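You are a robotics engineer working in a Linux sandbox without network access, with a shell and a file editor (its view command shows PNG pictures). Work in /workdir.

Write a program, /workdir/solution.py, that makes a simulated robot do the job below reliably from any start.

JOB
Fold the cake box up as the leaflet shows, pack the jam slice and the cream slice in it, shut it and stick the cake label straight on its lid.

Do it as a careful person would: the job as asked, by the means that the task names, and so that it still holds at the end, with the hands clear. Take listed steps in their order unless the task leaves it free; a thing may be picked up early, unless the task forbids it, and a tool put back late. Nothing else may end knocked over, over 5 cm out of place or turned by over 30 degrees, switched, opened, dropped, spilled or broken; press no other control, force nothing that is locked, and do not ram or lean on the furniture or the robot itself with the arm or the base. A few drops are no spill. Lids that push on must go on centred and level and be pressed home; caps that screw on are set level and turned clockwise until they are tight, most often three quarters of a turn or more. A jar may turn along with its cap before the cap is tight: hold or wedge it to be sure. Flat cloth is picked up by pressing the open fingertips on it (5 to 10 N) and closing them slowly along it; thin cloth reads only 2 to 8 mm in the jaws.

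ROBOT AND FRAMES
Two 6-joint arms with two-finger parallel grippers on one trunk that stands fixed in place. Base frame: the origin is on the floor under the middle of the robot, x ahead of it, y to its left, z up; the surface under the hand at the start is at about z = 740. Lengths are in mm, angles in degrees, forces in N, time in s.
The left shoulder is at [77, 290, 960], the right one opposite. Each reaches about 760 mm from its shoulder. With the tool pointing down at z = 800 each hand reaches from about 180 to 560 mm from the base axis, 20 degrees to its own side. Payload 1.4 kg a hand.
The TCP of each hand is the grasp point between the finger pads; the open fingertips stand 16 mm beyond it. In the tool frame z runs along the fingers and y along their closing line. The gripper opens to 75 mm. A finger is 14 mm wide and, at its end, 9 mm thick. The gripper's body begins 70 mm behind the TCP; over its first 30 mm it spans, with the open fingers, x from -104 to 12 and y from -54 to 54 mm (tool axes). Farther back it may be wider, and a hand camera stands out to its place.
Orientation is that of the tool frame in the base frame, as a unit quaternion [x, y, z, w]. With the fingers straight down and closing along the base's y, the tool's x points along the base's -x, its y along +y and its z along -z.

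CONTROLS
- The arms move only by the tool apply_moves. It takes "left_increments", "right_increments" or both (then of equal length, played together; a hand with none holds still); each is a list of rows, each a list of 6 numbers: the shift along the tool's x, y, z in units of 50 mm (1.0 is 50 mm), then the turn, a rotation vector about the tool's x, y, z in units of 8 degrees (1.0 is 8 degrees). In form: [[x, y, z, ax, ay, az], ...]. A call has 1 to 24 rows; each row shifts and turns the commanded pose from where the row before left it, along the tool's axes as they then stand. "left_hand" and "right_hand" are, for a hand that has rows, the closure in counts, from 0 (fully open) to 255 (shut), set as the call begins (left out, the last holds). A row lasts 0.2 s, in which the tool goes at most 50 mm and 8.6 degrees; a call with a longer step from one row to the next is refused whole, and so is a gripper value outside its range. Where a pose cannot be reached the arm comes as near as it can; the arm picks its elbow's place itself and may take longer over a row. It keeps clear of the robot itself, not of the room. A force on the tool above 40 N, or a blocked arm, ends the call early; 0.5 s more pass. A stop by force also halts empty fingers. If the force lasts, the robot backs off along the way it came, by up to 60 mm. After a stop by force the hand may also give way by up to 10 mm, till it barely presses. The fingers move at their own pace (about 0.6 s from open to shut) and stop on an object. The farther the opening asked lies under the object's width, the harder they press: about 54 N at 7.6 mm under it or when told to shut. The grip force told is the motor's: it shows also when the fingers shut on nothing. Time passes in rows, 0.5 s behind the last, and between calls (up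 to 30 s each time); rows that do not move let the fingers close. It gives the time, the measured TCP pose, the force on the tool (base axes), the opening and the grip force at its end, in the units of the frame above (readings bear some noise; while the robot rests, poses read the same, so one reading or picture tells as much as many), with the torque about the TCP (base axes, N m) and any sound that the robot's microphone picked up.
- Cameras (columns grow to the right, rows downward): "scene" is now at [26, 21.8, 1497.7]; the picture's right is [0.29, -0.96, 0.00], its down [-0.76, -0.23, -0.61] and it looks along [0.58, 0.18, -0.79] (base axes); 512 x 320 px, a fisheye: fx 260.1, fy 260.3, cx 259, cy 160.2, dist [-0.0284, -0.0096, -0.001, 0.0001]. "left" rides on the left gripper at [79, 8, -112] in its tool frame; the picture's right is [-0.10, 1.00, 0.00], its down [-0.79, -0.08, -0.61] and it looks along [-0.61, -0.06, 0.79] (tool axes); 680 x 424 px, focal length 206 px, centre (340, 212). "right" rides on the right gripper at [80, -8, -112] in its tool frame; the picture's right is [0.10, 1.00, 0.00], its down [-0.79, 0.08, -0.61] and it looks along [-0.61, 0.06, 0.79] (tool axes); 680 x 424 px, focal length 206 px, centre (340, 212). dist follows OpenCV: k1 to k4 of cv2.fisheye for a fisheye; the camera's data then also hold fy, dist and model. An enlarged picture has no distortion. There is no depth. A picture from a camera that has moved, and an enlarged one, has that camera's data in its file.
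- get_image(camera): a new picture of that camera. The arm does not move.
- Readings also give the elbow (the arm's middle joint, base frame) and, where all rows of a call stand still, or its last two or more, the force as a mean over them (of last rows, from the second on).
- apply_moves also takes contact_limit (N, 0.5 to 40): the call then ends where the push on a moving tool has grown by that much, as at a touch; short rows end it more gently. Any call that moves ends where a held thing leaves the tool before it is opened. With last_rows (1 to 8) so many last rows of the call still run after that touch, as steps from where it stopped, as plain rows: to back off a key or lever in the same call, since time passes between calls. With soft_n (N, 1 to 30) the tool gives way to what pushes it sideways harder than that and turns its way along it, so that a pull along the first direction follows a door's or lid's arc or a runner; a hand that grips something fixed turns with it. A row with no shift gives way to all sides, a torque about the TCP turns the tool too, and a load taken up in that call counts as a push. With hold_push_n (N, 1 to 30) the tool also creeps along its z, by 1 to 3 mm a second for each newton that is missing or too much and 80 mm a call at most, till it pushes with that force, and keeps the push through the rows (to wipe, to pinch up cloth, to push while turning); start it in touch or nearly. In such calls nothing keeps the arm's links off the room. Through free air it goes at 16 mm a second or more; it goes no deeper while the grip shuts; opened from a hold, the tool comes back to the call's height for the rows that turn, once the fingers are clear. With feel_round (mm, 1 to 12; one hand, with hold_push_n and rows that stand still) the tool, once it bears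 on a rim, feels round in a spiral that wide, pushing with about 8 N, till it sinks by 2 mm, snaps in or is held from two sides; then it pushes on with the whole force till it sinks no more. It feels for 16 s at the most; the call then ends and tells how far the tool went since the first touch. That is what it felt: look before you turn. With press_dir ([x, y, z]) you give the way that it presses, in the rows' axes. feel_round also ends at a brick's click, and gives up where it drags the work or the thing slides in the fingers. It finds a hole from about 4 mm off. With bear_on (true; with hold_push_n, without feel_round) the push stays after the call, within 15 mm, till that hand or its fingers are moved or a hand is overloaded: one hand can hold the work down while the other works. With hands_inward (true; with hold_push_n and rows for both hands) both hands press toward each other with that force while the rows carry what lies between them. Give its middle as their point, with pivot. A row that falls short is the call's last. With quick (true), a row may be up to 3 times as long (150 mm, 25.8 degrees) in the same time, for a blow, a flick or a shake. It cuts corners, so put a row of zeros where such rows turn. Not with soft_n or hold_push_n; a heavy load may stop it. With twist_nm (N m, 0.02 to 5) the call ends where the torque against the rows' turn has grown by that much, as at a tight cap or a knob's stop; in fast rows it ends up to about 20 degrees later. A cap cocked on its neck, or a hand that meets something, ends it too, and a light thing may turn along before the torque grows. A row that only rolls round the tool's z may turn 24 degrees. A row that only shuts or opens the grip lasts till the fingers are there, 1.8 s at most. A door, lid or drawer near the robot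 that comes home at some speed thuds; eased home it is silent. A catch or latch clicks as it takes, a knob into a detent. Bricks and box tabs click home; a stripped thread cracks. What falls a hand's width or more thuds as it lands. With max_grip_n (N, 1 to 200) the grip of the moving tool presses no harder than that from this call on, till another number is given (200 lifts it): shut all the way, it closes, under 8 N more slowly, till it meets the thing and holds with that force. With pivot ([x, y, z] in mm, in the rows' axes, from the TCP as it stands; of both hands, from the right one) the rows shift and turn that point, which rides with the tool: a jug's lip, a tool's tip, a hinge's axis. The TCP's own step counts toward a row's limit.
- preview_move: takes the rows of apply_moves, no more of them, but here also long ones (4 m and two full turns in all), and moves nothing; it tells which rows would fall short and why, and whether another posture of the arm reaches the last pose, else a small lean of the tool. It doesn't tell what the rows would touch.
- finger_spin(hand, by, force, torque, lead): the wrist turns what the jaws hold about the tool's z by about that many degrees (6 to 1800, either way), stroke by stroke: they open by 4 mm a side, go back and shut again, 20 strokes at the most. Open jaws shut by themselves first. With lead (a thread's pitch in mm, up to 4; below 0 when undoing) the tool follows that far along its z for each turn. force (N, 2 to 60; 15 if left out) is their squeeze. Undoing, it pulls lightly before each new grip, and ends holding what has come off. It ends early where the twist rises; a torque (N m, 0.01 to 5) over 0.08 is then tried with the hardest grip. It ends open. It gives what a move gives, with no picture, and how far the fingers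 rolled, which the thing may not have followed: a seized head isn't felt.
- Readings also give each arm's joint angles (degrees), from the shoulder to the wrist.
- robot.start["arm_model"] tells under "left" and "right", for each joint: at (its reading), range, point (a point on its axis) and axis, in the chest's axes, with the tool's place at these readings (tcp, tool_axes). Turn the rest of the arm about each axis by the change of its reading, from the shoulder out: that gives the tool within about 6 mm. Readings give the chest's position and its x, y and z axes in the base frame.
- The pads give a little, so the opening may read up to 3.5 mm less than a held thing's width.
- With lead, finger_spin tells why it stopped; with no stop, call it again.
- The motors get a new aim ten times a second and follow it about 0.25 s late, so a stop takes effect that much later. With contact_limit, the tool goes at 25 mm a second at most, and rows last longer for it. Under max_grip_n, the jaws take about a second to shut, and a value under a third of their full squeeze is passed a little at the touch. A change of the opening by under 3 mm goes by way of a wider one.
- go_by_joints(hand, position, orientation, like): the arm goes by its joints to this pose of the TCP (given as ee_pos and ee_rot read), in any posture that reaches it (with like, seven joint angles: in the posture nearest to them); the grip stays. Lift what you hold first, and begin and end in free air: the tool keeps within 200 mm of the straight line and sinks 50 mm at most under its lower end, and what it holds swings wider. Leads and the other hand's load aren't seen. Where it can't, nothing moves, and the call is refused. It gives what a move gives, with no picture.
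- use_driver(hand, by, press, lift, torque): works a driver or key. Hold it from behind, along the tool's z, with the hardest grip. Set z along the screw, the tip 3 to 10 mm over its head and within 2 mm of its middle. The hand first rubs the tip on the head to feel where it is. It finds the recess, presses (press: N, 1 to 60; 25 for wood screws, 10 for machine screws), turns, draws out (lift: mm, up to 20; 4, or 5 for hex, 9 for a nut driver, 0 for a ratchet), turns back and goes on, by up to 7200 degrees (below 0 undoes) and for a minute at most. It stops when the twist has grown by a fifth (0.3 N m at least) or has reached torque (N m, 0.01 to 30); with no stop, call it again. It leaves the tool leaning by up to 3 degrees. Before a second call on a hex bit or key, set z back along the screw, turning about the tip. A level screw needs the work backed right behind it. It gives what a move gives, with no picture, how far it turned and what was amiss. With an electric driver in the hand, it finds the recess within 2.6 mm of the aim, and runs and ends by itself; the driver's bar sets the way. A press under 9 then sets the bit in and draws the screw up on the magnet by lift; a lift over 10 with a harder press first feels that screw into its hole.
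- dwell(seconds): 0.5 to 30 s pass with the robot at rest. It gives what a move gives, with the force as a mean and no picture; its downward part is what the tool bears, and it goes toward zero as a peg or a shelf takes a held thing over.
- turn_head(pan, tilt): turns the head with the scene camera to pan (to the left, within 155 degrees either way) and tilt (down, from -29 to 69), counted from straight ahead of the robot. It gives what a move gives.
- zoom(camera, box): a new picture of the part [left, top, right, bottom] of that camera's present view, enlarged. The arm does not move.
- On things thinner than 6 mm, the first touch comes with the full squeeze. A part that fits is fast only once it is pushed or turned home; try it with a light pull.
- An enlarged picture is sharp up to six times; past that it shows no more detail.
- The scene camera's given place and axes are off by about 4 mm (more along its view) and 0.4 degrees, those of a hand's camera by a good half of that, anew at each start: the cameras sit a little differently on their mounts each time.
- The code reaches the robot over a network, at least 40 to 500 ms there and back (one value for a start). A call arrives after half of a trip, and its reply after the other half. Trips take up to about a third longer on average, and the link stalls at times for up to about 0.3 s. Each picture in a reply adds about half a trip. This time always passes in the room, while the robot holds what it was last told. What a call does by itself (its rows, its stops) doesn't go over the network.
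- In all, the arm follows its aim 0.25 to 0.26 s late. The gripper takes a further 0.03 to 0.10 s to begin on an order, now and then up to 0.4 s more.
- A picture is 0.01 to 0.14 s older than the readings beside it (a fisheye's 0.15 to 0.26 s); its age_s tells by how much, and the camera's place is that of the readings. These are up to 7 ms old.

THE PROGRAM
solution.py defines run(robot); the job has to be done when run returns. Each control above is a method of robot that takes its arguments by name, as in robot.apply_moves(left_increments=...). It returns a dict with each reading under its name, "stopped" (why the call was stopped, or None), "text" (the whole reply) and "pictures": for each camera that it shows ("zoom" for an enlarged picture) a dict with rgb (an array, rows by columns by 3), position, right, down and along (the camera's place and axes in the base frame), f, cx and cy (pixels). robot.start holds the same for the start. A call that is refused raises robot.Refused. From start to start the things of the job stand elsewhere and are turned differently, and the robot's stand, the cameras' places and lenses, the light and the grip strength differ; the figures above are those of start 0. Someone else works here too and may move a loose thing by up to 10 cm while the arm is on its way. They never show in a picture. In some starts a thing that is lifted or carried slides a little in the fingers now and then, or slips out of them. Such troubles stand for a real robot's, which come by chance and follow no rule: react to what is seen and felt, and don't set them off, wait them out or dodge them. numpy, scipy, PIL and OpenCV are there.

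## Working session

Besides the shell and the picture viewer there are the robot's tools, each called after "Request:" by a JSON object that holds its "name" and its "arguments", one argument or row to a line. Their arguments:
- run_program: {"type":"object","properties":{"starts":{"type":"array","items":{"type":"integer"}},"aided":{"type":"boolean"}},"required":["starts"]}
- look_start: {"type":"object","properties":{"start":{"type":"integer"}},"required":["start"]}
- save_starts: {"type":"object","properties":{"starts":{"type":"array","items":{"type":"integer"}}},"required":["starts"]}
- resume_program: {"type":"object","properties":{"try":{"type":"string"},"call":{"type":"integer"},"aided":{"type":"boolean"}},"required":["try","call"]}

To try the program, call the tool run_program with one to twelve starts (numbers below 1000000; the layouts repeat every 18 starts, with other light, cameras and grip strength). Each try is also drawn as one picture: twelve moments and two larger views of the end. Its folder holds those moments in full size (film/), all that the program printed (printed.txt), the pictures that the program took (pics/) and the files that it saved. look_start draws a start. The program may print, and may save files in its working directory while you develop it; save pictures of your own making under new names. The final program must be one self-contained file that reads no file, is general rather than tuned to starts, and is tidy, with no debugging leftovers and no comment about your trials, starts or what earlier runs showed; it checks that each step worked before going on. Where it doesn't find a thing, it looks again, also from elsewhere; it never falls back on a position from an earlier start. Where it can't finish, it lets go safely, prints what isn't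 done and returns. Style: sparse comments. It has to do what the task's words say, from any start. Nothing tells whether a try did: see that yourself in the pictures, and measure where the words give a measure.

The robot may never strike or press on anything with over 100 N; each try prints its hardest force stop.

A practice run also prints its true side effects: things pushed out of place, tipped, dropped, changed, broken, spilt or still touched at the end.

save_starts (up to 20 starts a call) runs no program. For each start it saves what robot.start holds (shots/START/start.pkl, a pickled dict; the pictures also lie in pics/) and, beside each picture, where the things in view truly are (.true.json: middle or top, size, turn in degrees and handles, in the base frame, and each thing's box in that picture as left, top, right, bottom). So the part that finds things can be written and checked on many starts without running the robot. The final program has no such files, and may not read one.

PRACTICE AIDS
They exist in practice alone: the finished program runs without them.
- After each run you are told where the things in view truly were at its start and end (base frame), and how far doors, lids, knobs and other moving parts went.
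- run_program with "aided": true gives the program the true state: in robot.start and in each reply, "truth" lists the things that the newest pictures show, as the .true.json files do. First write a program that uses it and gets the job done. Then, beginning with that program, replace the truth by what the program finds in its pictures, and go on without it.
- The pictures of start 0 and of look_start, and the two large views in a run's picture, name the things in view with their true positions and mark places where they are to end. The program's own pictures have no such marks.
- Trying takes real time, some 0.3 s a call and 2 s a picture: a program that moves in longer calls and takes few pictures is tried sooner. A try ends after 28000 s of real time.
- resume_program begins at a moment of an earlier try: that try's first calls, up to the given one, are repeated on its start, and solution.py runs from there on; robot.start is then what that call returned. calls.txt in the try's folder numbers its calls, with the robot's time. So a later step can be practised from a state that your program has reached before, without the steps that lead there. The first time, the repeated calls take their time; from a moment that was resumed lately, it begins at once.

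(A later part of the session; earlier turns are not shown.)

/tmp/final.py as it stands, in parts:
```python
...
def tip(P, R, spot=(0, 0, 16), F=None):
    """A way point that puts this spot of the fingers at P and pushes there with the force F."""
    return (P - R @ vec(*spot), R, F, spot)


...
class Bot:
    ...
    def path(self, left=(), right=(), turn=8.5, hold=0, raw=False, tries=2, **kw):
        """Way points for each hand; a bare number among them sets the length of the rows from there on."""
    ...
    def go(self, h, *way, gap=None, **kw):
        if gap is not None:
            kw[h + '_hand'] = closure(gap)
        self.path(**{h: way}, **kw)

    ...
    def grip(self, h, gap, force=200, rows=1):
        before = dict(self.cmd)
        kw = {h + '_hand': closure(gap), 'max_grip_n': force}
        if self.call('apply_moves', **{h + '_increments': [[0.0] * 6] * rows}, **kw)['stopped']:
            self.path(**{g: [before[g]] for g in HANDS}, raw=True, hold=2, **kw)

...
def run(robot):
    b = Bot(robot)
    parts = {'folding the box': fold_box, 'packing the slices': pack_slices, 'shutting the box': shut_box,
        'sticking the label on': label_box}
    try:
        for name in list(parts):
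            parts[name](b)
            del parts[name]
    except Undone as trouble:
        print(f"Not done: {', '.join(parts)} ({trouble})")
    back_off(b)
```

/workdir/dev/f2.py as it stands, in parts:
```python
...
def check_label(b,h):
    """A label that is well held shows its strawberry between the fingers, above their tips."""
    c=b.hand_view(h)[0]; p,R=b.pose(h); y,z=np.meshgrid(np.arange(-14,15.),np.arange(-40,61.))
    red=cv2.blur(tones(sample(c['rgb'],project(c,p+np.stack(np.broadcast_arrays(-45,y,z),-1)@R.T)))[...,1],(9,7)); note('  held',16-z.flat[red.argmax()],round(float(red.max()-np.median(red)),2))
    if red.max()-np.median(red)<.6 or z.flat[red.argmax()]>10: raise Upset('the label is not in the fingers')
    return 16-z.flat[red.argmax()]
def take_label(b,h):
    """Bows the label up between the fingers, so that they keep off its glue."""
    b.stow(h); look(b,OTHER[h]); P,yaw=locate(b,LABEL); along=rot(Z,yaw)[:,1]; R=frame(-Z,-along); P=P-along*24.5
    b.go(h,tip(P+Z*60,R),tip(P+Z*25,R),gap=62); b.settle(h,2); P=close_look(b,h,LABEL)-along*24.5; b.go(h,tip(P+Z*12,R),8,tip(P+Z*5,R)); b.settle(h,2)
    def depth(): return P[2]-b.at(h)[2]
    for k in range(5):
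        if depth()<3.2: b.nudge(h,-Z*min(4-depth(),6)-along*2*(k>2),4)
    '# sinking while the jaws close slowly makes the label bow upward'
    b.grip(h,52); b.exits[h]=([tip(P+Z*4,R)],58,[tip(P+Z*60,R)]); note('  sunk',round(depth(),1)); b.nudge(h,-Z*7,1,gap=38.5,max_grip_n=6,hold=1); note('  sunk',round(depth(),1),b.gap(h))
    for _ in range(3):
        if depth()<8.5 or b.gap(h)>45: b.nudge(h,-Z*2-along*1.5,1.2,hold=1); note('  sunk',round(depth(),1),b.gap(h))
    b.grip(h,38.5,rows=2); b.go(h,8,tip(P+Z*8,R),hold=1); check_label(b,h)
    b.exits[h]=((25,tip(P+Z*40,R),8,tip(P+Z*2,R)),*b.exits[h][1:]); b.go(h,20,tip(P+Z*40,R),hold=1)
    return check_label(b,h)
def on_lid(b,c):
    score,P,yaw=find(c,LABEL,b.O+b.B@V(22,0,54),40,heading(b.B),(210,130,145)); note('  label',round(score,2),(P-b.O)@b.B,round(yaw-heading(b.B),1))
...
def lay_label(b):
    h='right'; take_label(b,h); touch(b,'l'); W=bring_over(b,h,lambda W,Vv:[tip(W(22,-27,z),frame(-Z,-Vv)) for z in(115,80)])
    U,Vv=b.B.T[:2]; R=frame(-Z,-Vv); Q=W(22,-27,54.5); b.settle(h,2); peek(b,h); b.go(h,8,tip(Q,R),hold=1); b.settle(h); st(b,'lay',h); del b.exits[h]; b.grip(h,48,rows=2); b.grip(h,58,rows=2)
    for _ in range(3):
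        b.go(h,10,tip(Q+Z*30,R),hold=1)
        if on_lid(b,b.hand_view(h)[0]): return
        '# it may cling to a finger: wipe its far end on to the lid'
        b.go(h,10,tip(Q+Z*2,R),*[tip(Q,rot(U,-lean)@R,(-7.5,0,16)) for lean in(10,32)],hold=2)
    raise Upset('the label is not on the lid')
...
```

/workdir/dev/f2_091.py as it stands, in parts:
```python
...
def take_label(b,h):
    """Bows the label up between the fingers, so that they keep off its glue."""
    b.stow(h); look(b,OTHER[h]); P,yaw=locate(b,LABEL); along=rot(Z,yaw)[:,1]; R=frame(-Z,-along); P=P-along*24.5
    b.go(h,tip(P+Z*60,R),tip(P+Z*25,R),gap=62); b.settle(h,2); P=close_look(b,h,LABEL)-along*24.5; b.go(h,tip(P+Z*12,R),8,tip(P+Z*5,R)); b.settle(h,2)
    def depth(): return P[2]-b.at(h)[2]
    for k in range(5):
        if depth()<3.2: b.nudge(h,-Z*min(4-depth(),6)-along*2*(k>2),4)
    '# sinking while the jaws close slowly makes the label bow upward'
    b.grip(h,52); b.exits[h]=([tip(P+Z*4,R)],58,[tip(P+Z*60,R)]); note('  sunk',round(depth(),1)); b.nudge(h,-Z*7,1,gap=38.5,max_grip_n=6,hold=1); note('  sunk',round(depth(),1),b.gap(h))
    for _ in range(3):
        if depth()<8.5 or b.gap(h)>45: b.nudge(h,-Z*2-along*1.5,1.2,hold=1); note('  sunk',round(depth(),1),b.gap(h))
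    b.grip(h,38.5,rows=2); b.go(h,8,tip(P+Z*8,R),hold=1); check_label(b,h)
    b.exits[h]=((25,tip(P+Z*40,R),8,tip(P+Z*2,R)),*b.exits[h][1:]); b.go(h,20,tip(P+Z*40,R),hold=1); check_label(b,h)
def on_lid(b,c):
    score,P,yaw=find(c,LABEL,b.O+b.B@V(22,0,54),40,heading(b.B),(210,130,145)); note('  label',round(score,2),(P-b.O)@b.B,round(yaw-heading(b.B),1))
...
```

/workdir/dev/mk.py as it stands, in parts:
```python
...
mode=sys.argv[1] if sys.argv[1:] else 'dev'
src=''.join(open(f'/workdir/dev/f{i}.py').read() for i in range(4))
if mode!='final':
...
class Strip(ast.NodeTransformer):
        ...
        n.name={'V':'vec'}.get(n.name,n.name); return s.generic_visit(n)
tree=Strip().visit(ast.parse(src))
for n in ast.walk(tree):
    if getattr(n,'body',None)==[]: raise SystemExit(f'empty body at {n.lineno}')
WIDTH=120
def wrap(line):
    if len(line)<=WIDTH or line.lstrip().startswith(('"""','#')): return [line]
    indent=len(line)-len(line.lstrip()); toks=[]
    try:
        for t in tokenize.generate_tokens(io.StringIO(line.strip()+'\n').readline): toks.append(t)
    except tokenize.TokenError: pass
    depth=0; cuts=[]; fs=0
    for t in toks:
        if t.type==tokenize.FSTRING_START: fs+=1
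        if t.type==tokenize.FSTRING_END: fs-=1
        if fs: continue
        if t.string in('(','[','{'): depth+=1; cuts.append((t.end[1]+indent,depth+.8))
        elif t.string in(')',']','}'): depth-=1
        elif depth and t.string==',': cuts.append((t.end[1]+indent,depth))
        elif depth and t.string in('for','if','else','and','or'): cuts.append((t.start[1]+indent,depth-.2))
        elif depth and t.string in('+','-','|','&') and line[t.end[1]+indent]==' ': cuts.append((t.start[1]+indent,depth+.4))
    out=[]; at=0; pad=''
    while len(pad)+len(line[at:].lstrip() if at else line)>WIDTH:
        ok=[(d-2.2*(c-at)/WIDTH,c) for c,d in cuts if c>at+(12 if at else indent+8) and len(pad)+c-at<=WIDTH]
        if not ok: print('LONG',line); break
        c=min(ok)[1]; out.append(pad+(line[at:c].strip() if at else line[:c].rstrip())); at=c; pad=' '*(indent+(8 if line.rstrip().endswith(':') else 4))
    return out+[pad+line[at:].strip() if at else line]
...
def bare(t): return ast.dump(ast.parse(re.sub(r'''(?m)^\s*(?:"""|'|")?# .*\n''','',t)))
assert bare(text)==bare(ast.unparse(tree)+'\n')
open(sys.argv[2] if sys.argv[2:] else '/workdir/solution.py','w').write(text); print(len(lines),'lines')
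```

View /workdir/pics/m.png

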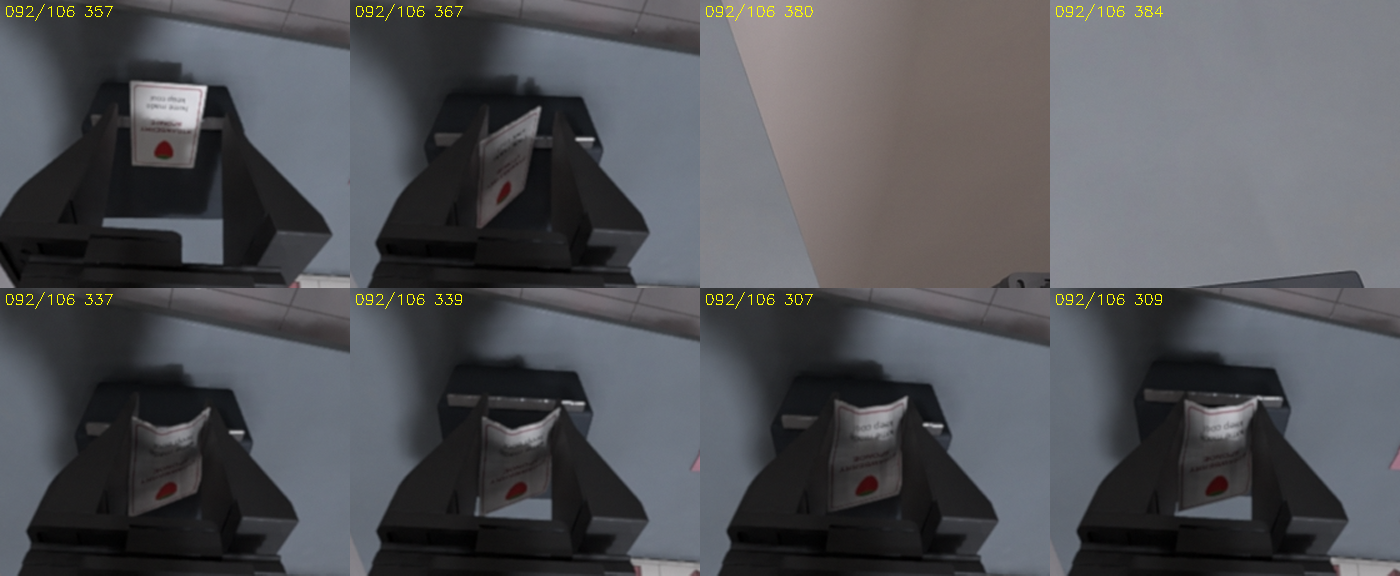

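```bash
cd /workdir; cat > /tmp/p.py <<'E'
import sys; sys.path.insert(0,'/workdir/dev'); from ed import Ed
with Ed('f2.py') as e:
    e.sub("    return 16-z.flat[red.argmax()]\n","")
    e.sub("b.go(h,20,tip(P+Z*40,R),hold=1)\n    return check_label(b,h)\n","b.go(h,20,tip(P+Z*40,R),hold=1); check_label(b,h)\n")
    e.sub("del b.exits[h]; b.grip(h,48,rows=2); b.grip(h,58,rows=2)\n","del b.exits[h]\n    '# small steps let the bow out gently, so that the label drops straight'\n    for gap in(43,46.5,50,58): b.grip(h,gap,rows=2)\n")
with Ed('f3.py') as e:
    e.sub("except Undone as trouble:","except Exception as trouble:")
with Ed('mk.py') as e:
    e.sub("tree=Strip().visit(ast.parse(src))\n","""tree=Strip().visit(ast.parse(src))
U=ast._Unparser
def bare_tuple(s,v):
    if isinstance(v,ast.Tuple) and len(v.elts)>1: s.items_view(s.traverse,v.elts)
    else: s.traverse(v)
def visit_Return(s,n):
    s.fill('return')
    if n.value: s.write(' '); bare_tuple(s,n.value)
def visit_Assign(s,n):
    s.fill()
    for t in n.targets: s.set_precedence(ast._Precedence.TUPLE,t); s.traverse(t); s.write(' = ')
    if isinstance(n.targets[0],ast.Tuple) and len(ast.unparse(n.value))+len(ast.unparse(n.targets[0]))<105: bare_tuple(s,n.value)
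    else: s.traverse(n.value)
def visit_Ret(s,n):
    if n.value is not None and len(ast.unparse(n.value))<100: visit_Return(s,n)
    else: old_return(s,n)
def visit_Call(s,n):
    if len(n.args)==1 and not n.keywords and isinstance(n.args[0],ast.GeneratorExp): s.set_precedence(ast._Precedence.ATOM,n.func); s.traverse(n.func); s.traverse(n.args[0])
    else: old_call(s,n)
def visit_Constant(s,n):
    if isinstance(n.value,str) and '\\\\' in n.value: s.write("r'"+n.value+"'")
    else: old_const(s,n)
old_return,old_call,old_const=U.visit_Return,U.visit_Call,U.visit_Constant
U.visit_Return,U.visit_Assign,U.visit_Call,U.visit_Constant=visit_Ret,visit_Assign,visit_Call,visit_Constant
""")
    e.sub("    depth=0; cuts=[]; fs=0\n    for t in toks:\n","    depth=0; cuts=[]; fs=0; target=False\n    for t in toks:\n        if t.string=='in': target=False\n        if target: continue\n        if t.string=='for': target=True\n")
    e.sub("assert bare(text)==bare(ast.unparse(tree)+'\\n')\n","U.visit_Return,U.visit_Call,U.visit_Constant=old_return,old_call,old_const\nassert bare(text)==bare(ast.unparse(tree)+'\\n')\n")
E
python3 /tmp/p.py; python3 dev/mk.py final /tmp/final.py; awk 'length>120' /tmp/final.py | wc -l; python3 -m pyflakes /tmp/final.py 2>&1 | head; sed -n 330,760p /tmp/final.py
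```

```text
1888 lines
0
python3.13: No module named pyflakes
            with suppress(self.robot.Refused):
                self.call('go_by_joints', hand=h, position=p.tolist(),
                    orientation=Rotation.from_matrix(R).as_quat().tolist(), like=list(self.last[h + '_joint angles']))

    def aside(self, *hands):
        self.rest(DOWN, **{h: vec(300, -SIDE[h] * 285, 925) for h in hands})

    def stow(self, *hands):
        self.rest(rot(Y, -12) @ DOWN, **{h: vec(270, 320, 1020) if h == 'left' else vec(230, -420, 1020)
            for h in hands})

    def expect(self, **hinges):
        """Each hinge's likely angle, and how far it may be off."""
        self.prior.update(hinges)
        self.seen = False

    def scene(self, P=None, half=66):
        """The head camera's picture, enlarged round the point P if one is given."""
        if P is None:
            c = self.head = self.call('get_image', camera='scene')['pictures']['scene']
        else:
            u, v = np.clip(project(self.head, P), half, vec(*self.head['rgb'].shape[1::-1]) - half).astype(int).tolist()
            c = self.call('zoom', camera='scene', box=[u - half, v - half, u + half, v + half])['pictures']['zoom']
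        p, R = camera_pose(c)
        return with_pose(c, p + self.eye[0], self.eye[1] @ R)

    def hand_view(self, h):
        """A hand camera's picture, and that camera's place and axes on the tool."""
        c = self.call('get_image', camera=h)['pictures'][h]
        tp, tR = self.read(h)
        a, A = self.pose(h)
        p, R = camera_pose(c)
        at, axes = tR.T @ (p - tp), tR.T @ R
        m = self.mount[h]
        return with_pose(c, a + A @ (at + axes @ m[:3]), A @ axes @ expm(m[3:])), at, axes


# ---- the card


def mirror(half):
    return half + [(-u, v) for u, v in half[::-1]]


def panel_table():
    """Each panel's parent, a point on its hinge, the way it lies from there, and its outline."""
    notch = [(10.5 * sind(a), -98 + 10.5 * cosd(a)) for a in (0, 45, 90)]
    corner = [(51.3 + 22 * cosd(a), 212.1 + 22 * sind(a)) for a in (0, 30, 60, 90)]
    ear = [(83.3, 48.6), (121, 48.6), (125.2, 53), (125.2, 81), (100, 95.5), (83.3, 97)]
    wing = [(77.3, 100.5), (84, 101.6), (90.7, 104.1), (100.7, 111.6), (121.4, 138.3), (121.4, 167.8), (77.3, 182.6)]
    table = {'base': (None, None, None, mirror([(85.6, -46), (85.6, 46)])),
        'fw': ('base', (0, -46), (0, -1), mirror(notch + [(83.3, -98), (83.3, -46)])),
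        'bw': ('base', (0, 46), (0, 1), mirror([(83.3, 46), (83.3, 98)])),
        'l': ('bw', (0, 98), (0, 1), mirror([(77.3, 98), (77.3, 187.6)])),
        'tf': ('l', (0, 187.6), (0, 1), mirror([(73.3, 187.6)] + corner))}
    for n, s in (('r', 1), ('l', -1)):
        side = (('fe', 'fw', 83.3, [(u, -v) for u, v in ear]), ('be', 'bw', 83.3, ear), ('lw', 'l', 77.3, wing),
            ('ow', 'base', 85.6, [(85.6, -47), (137.9, -47), (137.9, 47), (85.6, 47)]),
            ('wt', n + 'ow', 137.9, [(137.9, -44.2), (142.6, -44), (142.6, 44), (137.9, 44.2)]),
            ('iw', n + 'wt', 142.6, [(142.6, -44), (193.3, -41.2), (193.3, 41.2), (142.6, 44)]))
        for name, parent, hinge, outline in side:
            table[n + name] = (parent, (s * hinge, 0), (s, 0), [(s * u, v) for u, v in outline])
    return table


PANELS = panel_table()
NAMES = list(PANELS)
HINGES = NAMES[1:]


def fold(A):
    """Turn and shift of every panel in the box's frame, for the hinge angles A."""
    F = {'base': (np.eye(3), Z * 0.75)}
    for name in HINGES:
        parent, at, out, _ = PANELS[name]
        R, t = F[parent]
        Q = expm(vec(out[1], -out[0], 0) * A.get(name, 0))
        hinge = vec(*at, 0)
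        F[name] = (R @ Q, t + R @ (hinge - Q @ hinge))
    return F


def corners(A):
    return [vec(*PANELS[n][3]) @ R[:, :2].T + t for n, (R, t) in fold(A).items()]


def panel_map():
    img = np.full((700, 820), -1, np.int16)
    for k, panel in enumerate(PANELS.values()):
        cv2.fillPoly(img, [np.round((vec(*panel[3]) * 2 + (409.5, 209.5)) * 16).astype(np.int32)], k, cv2.LINE_8, 4)
    return img


PANEL_MAP = panel_map()


def panel_at(P):
    return PANEL_MAP[np.clip(P[..., 1] * 2 + 210, 0, 699).astype(int), np.clip(P[..., 0] * 2 + 410, 0, 819).astype(int)]


def edge_points(step):
    """Points on the panels' edges in the flat blank, their outward normals, and their panels."""
    rows = []
    for k, panel in enumerate(PANELS.values()):
        outline = vec(*panel[3])
        after = np.roll(outline, -1, 0)
        turn = np.sign((outline[:, 0] * after[:, 1] - outline[:, 1] * after[:, 0]).sum())
        for a, d in zip(outline, after - outline):
            n = int(norm(d) / step)
            for t in (np.arange(n) + 0.5) / max(n, 1):
                out = vec(d[1], -d[0]) * turn / norm(d)
                beyond = panel_at(a + d * t + out)
                if beyond < 0 or PANELS[NAMES[beyond]][0] != NAMES[k]:
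                    rows.append((*a + d * t, 0, *out, 0, k))
    rows = vec(*rows)
    return rows[:, :3], rows[:, 3:6], rows[:, 6].astype(int)


def hangs_on(name, hinge):
    return name is not None and (name == hinge or hangs_on(PANELS[name][0], hinge))


def rides(hinge):
    """Which edge points move when this hinge turns."""
    _, at, out, _ = PANELS[hinge]
    on_axis = (EDGE_PANEL == NAMES.index(hinge)) & (abs((EDGE_AT[:, :2] - at) @ out) < 0.1)
    return np.array([hangs_on(n, hinge) for n in NAMES])[EDGE_PANEL] & ~on_axis


EDGE_AT, EDGE_OUT, EDGE_PANEL = edge_points(4)
RIDES = {n: rides(n) for n in HINGES}
ON_RIM = panel_at(EDGE_AT + EDGE_OUT * 6) < 0


# ---- pictures


def camera_pose(c):
    return vec(*c['position']), np.column_stack([c['right'], c['down'], c['along']])


def with_pose(c, p, R):
    return dict(c, position=p, right=R[:, 0], down=R[:, 1], along=R[:, 2])


def project(c, P):
    d = P - c['position']
    x, y, z = d @ c['right'], d @ c['down'], d @ c['along']
    if c.get('model') == 'fisheye':
        r = np.hypot(x, y) + 1e-09
        t = np.arctan2(r, z)
        k = c['dist']
        bent = t * (1 + k[0] * t ** 2 + k[1] * t ** 4 + k[2] * t ** 6 + k[3] * t ** 8)
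        return np.stack([c['cx'] + c['f'] * bent * x / r, c['cy'] + c['fy'] * bent * y / r], -1)
    return np.stack([c['cx'] + c['f'] * x / z, c['cy'] + c['f'] * y / z], -1)


def in_view(c, P, margin=0):
    uv = project(c, P)
    return (uv > margin).all(-1) & (uv < vec(*c['rgb'].shape[1::-1])
        - margin).all(-1) & ((P - c['position']) @ c['along'] > 15)


def sample(img, uv):
    uv = (uv - 0.5).astype(np.float32)
    return cv2.remap(img, uv[..., 0], uv[..., 1], cv2.INTER_LINEAR, borderMode=cv2.BORDER_REPLICATE)


def tones(rgb):
    """Brightness, redness and blueness, on a log scale."""
    L = np.log(rgb.astype(np.float32) + 8)
    return np.stack([L[..., 1], L[..., 0] - L[..., 1], L[..., 2] - L[..., 1]], -1)


def plan_view(c, centre, z, half, mm):
    """The picture's tones laid on the level z: columns along x, rows along y."""
    g = np.arange(-half, half + mm / 2, mm)
    P = np.stack(np.broadcast_arrays(centre[0] + g, centre[1] + g[:, None], z), -1)
    blur = mm * c['f'] / norm(vec(*centre[:2], z) - c['position']) / 2.5
    return (tones(sample(cv2.GaussianBlur(c['rgb'], (0, 0), max(blur, 0.3)), project(c, P))) * in_view(c, P)[..., None],
        P)


def peak(s):
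    return float(np.clip((s[0] - s[2]) / min(2 * (s[0] - 2 * s[1] + s[2]), -1e-09), -0.5, 0.5))


def match(img, pattern, yaws, mm, floor):
    """Best score, offset from the image's middle, and turn of the pattern."""
    n = len(img)
    mid = (n - 1) / 2
    found = []
    # a layer of fixed grain keeps bare places from scoring
    grain = (np.indices((n, n)).sum(0) % 2 * 2 - 1).astype(np.float32) * floor
    pattern = np.dstack([pattern, np.zeros(pattern.shape[:2])]).astype(np.float32)
    for yaw in yaws:
        turned = cv2.warpAffine(img, cv2.getRotationMatrix2D((mid, mid), float(yaw), 1), (n, n),
            borderMode=cv2.BORDER_REPLICATE)
        S = cv2.matchTemplate(np.dstack([turned, grain]), pattern, cv2.TM_CCOEFF_NORMED)
        inner = S[1:-1, 1:-1]
        j, i = np.unravel_index(inner.argmax(), inner.shape)
        S = S[j:j + 3, i:i + 3]
        at = vec(i + 1 + peak(S[1]), j + 1 + peak(S[:, 1])) + (vec(*pattern.shape[1::-1]) - 1) / 2 - mid
        found.append((float(S[1, 1]), rot(Z, yaw) @ vec(*at * mm, 0), float(yaw)))
    k = int(np.argmax([f[0] for f in found]))
    score, at, yaw = found[k]
    if 0 < k < len(found) - 1:
        yaw += peak([f[0] for f in found[k - 1:k + 2]]) * (yaws[1] - yaws[0])
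    return score, at, yaw


def top_view(name, mm, ground, border):
    """The tones of a slice or the label from above."""
    fine = 4
    nx, ny = (int(size / mm) for size in ((56, 78) if name == LABEL else (68, 40 + 2 * border)))
    x, y = np.meshgrid(*[(np.arange(n * fine) + 0.5 - n * fine / 2) * mm / fine for n in (nx, ny)])
    img = np.full((*x.shape, 3), (228, 220, 205), np.uint8)
    if name == 'jam slice':
        img[np.hypot(abs(abs(x) - 10.5) - 10.5, y) > 7] = (165, 22, 35)
    elif name == 'cream slice':
        for half, tall, colour in ((14, 33, (200, 65, 60)), (6.5, 23, (222, 165, 150))):
            img[(np.hypot((abs(x) - 16) / half, np.maximum(y + 16, 0) / tall) < 1) & (y > -16)] = colour
    else:
        img[(abs(x) < 17) & (y < 7) & (y > -25)] = (195, 180, 170)
        img[np.hypot(x / 7, (y - 20) / 8) < 1] = (185, 45, 40)
    img[(abs(x) > 24) | (abs(y) > 35) if name == LABEL else abs(y) > 20.5] = ground
    return tones(cv2.GaussianBlur(cv2.resize(img, (nx, ny), interpolation=cv2.INTER_AREA), (0, 0), 0.7))


def find(c, name, near, reach, yaw=None, ground=(70, 70, 70), close=False):
    """Score, place and turn of a slice or the label within reach of near, at its height."""

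    def layers(T):
        # close to, glare and the shadow of the hand spoil the brightness
        return np.clip(T[..., 1:2], -0.2, 0.6) if close else T[..., :2].copy()
    yaws = np.arange(-180, 0 if name == 'jam slice' else 180, 10.0) if yaw is None else yaw + np.arange(-30, 31, 10.0)
    for mm, half in ((2.5, reach), (1.0, 8)):
        view = plan_view(c, near, near[2], half + 50, mm)[0]
        pattern = top_view(name, mm, ground, 7 if close else 0)
        score, at, yaw = match(layers(view), layers(pattern), yaws, mm, 0.05 if close else 0.2)
        near = near + at
        yaws = yaw + np.arange(-8, 9, 2.0)
    return score, near, yaw


def silhouette(A, eye, mm):
    """The box with the hinge angles A as it covers the table, seen from eye (box frame)."""
    n = int(256 / mm) * 2 + 1
    img = np.zeros((n, n), np.uint8)
    for P in corners(A):
        P = eye + (P - eye) * (eye[2] / (eye[2] - P[:, 2:]))
        cv2.fillPoly(img, [np.round((P[:, :2] / mm + n // 2) * 16).astype(np.int32)], 255, cv2.LINE_AA, 4)
    return img.astype(np.float32) / 255


def find_box(c, near, reach, A, yaws):
    """Score, rough place and turn of the box, from its pink outline."""
    mm = 5
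    level = np.percentile(plan_view(c, (480, 0), TABLE, 250, 10)[0][..., 1], 20)
    red = plan_view(c, near, TABLE, reach + 260, mm)[0][..., 1] - level
    shape = silhouette(A, (c['position'] - near) @ rot(Z, np.mean(yaws)), mm)
    score, at, yaw = match(np.clip(np.minimum(red - 0.12, 0.9 - red) / 0.15, 0, 1), shape, yaws, mm, 0.05)
    return score, near + at, yaw


def step_at(profile, width):
    return int(np.convolve(profile, np.r_[np.ones(width), -np.ones(width)], 'valid').argmax()) + width


def find_table(c, O, B):
    """The table's front edge, the leaflet's foot and the wall on the left."""
    mm = 4
    view, P = plan_view(c, (500, 200), TABLE, 520, mm)
    x, y = P[0, :, 0], P[:, 0, 1]
    flat = np.pad(silhouette({}, vec(0, 0, 1000.0), mm), 30)
    on_blank = ((P - O) @ B)[..., :2] / mm + len(flat) / 2
    card, around = (sample(cv2.dilate(flat, np.ones((r, r))), on_blank) > 0.3 for r in (7, 21))
    d = view - np.median(view[around & ~card & (P[..., 0] > O[0] - 60)], 0)
    bare = np.exp(-((d[..., 1] / 0.07) ** 2 + (d[..., 2] / 0.07) ** 2 + (np.minimum(d[..., 0] + 0.5, 0) / 0.3) ** 2))
    known = ~card & (d[..., 1] < 0.25) & (abs(y) < 300)[:, None]
    rows = (bare * known).sum(0) / (known.sum(0) + 1)
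    edge = x[step_at(rows[x < 400], 8)]
    far = (x > edge + 300) & (x < edge + 590)
    sheet = (cv2.blur(bare, (3, 3)) < 0.5) & (d[..., 0] > 0.15) & (d[..., 1] < 0.25) & ~card
    wide = cv2.morphologyEx(sheet.astype(np.uint8), cv2.MORPH_OPEN, np.ones((23, 3), np.uint8))[abs(y) < 300][:,
        far].any(0)
    foot = x[far][wide.argmax()] - 8 if wide.any() else edge + 590
    columns = bare[:, (x > edge + 350) & (x < edge + 560)].mean(1)
    return dict(edge=float(edge), foot=float(foot), wall=float(y[y > 330][step_at(-columns[y > 330], 8)]))


# ---- calibration on the flat blank


def pink_level(c, O, B):
    P = O + EDGE_AT[ON_RIM] @ B.T * 0.7
    uv = project(c, P[in_view(c, P)])
    return float(np.percentile(tones(sample(c['rgb'], uv[None]))[0, :, 1], 65)) if len(uv) else 0.35


def pink_edges(c, uv, n, reach, pink):
    """Where the card ends along the normals n through the pixels uv, and whether it does."""
    s = np.arange(-reach - 4, reach + 4.01, 0.5)
    rgb = sample(c['rgb'], uv[:, None] + n[:, None] * s[:, None]).astype(np.float32)
    red = tones(rgb)[..., 1] - pink
    D = rgb[..., 0] - np.exp(pink - 0.35) * rgb[..., 1]
    fall = (D[:, :-4] - D[:, 4:])[:, 6:-6] / (rgb.sum(-1) + 30)[:, :-16]
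    fall *= (red[:, :-16] > -0.14) & (red[:, :-16] < 0.3) & (red[:, 16:] < -0.18)
    k = np.clip(fall.argmax(1), 1, fall.shape[1] - 2)
    before, best, after = (fall[np.arange(len(k)), k + d] for d in (-1, 0, 1))
    E = uv + n * (s[8:-8][k] + np.clip(0.25 * (before - after) / np.minimum(before - 2 * best + after, -1e-06), -0.5,
        0.5))[:, None]
    return E, (best > 0.02) & (E > 5).all(1) & (E < vec(*c['rgb'].shape[1::-1]) - 5).all(1)


def finger_mask(c):
    dark = (c['rgb'].astype(int).sum(-1) < 170).astype(np.float32)
    dark[:170] = dark[:, :165] = dark[:, 515:] = 0
    return cv2.dilate(dark, np.ones((7, 7)))


def fit_camera(c, O, B, stiff, mask=None):
    """The camera's true place and axes from the blank's outline, and how many edge points agree."""
    p, R = camera_pose(c)
    P = O + (EDGE_AT[ON_RIM] + Z * 1.5) @ B.T
    N = EDGE_OUT[ON_RIM] @ B.T
    pink = pink_level(c, O, B)
    x = np.zeros(6)

    def moved(x):
        return with_pose(c, p + x[:3], expm(x[3:] * 0.3) @ R)

    def misfit(x):
        return ((project(moved(x), P) - E) * n).sum(1)[ok]
    for reach in (30, 16, 8, 4, 3):
        cam = moved(x)
        uv = project(cam, P)
        t = project(cam, P + np.cross(Z, N)) - uv
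        n = np.c_[t[:, 1], -t[:, 0]] / np.hypot(*t.T)[:, None]
        n *= np.sign(((project(cam, P + N) - uv) * n).sum(1))[:, None]
        E, ok = pink_edges(c, uv, n, reach, pink)
        ok &= (P - p) @ c['along'] > 20
        if mask is not None:
            ok &= sample(mask, E[None])[0] < 0.5
        for scale in (2, 2, 6, 6, 6, 6):
            r = misfit(x)
            J = np.array([(misfit(x + e * 0.01) - r) / 0.01 for e in np.eye(6)]).T
            w = 1 / (1 + (r * scale / reach) ** 2)
            x = x - np.linalg.solve(J.T @ (J * w[:, None]) + np.diag(stiff ** 2), J.T @ (w * r) + stiff ** 2 * x)
    return *camera_pose(moved(x)), int((abs(r) < 1).sum())


def bundle(shots, O):
    """The blank's shift and turn, then each arm's errors and its camera's mount."""
    spread = np.r_[6, 6, 0.5, np.tile((0.45, 0.15, 0.25, 2.2, 1.4, 2.4, 0.6, 0.9, 1.2, 1.65, 1.65, 2.3, 0.1, 0.1, 0.3),
        2)]

    def misfit(x):
        out = [x / spread]
        D = rot(Z, x[2])
        for h, q, at, axes, p, R in shots:
            e = x[3:18] if h == 'left' else x[18:]
            a, A = true_pose(h, q, e[:9])
            cam = A @ axes
            out += [(O + vec(*x[:2], 0) + D @ (p - O) - a - A @ at - cam @ e[9:12]) / 0.5,
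                logm(D @ R @ (cam @ expm(e[12:])).T) / 0.1]
        return np.concatenate(out)
    fit = least_squares(misfit, np.zeros(33), loss='soft_l1', f_scale=3, x_scale=spread, ftol=0.0001)
    return fit.x


def blank_shots(b, h):
    """Where the hand's camera truly is, in some postures over the blank."""
    s = -SIDE[h]
    mid = b.O + b.B @ vec(0, 30, 0)
    x = np.clip(mid[0], 330, min(450, b.table['foot'] - 190))
    y = np.clip(mid[1], -60, 60)
    shots = []
    for dx, dy, z, yaw, side, back in ((-70, 70, 870, 0, 0, 0), (-30, 110, 850, 70, 0, 0), (-40, 40, 840, -35, 30, 0),
            (0, 60, 840, 20, 10, 20), (-50, 100, 830, 100, 25, 5)):
        R = rot(X, -s * side) @ rot(Y, -back) @ rot(Z, -s * yaw) @ DOWN
        p = vec(max(x + dx, 290), y + s * dy, z)
        for _ in range(12):
            q, short = ik(h, p, R)
            if short or q[3] > 78:
                p += unit(vec(77, s * 290, z) - p) * 15
        b.go(h, (p, R), hold=1)
        c, at, axes = b.hand_view(h)
        p, R, agree = fit_camera(c, b.O, b.B, np.full(6, 0.1), finger_mask(c))
        if agree > 70:
            shots.append((h, b.joints(h), at, axes, p, R))
    b.stow(h)
    if len(shots) < 3:
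        raise Upset('the hand camera does not see the blank')
    return shots


def calibrate(b):
    """Brings the head camera and both arms into one frame."""
    survey(b)
    focus = b.O + b.B @ vec(0, 50, 0)
    c = b.scene(focus, 78)
    p, R, _ = fit_camera(c, b.O, b.B, vec(0.1, 0.1, 0.3, 1, 1, 0.1))
    p0, R0 = camera_pose(c)
    Q = R0 @ R.T
    b.O = vec(*(p0 + Q @ (b.O - p))[:2], TABLE)
    b.B = rot(Z, heading(Q @ b.B))
    b.pink = pink_level(c, b.O, b.B)
    b.sight = Sight(b, focus)
    shots = blank_shots(b, 'right') + blank_shots(b, 'left')
    unmoved(b)
    x = bundle(shots, b.O)
    b.error = {'left': x[3:12], 'right': x[18:27]}
    b.mount = {'left': x[12:18], 'right': x[27:]}
    b.O = b.O + vec(*x[:2], 0)
    b.B = rot(Z, x[2]) @ b.B
    p, R, _ = fit_camera(c, b.O, b.B, vec(0.2, 0.2, 0.2, 0.7, 0.7, 0.7))
    b.eye = (p - p0, R @ R0.T)


def survey(b):
    b.stow(*HANDS)
    for pan in (0, 20, -20):
        b.call('turn_head', pan=pan, tilt=62)
        c = b.scene()
        score, O, yaw = find_box(c, vec(400, -30, TABLE), 200, {}, np.arange(-180, 180, 6.0))
        if score > 0.6:
            break
    else:
        raise Upset('the blank is not to be seen')
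    b.O, b.B = O, rot(Z, yaw)
```

```bash
cd /workdir && python3 dev/mk.py final && wc -l solution.py && grep -nE "note\(|dev_|[^a-z_]st\(|peek|truth|open\(|pickle|imwrite|TODO|trial|start [0-9]" solution.py | head -20; python3 -m py_compile solution.py && echo ok
```

```text
1888 lines
1888 solution.py
ok
```

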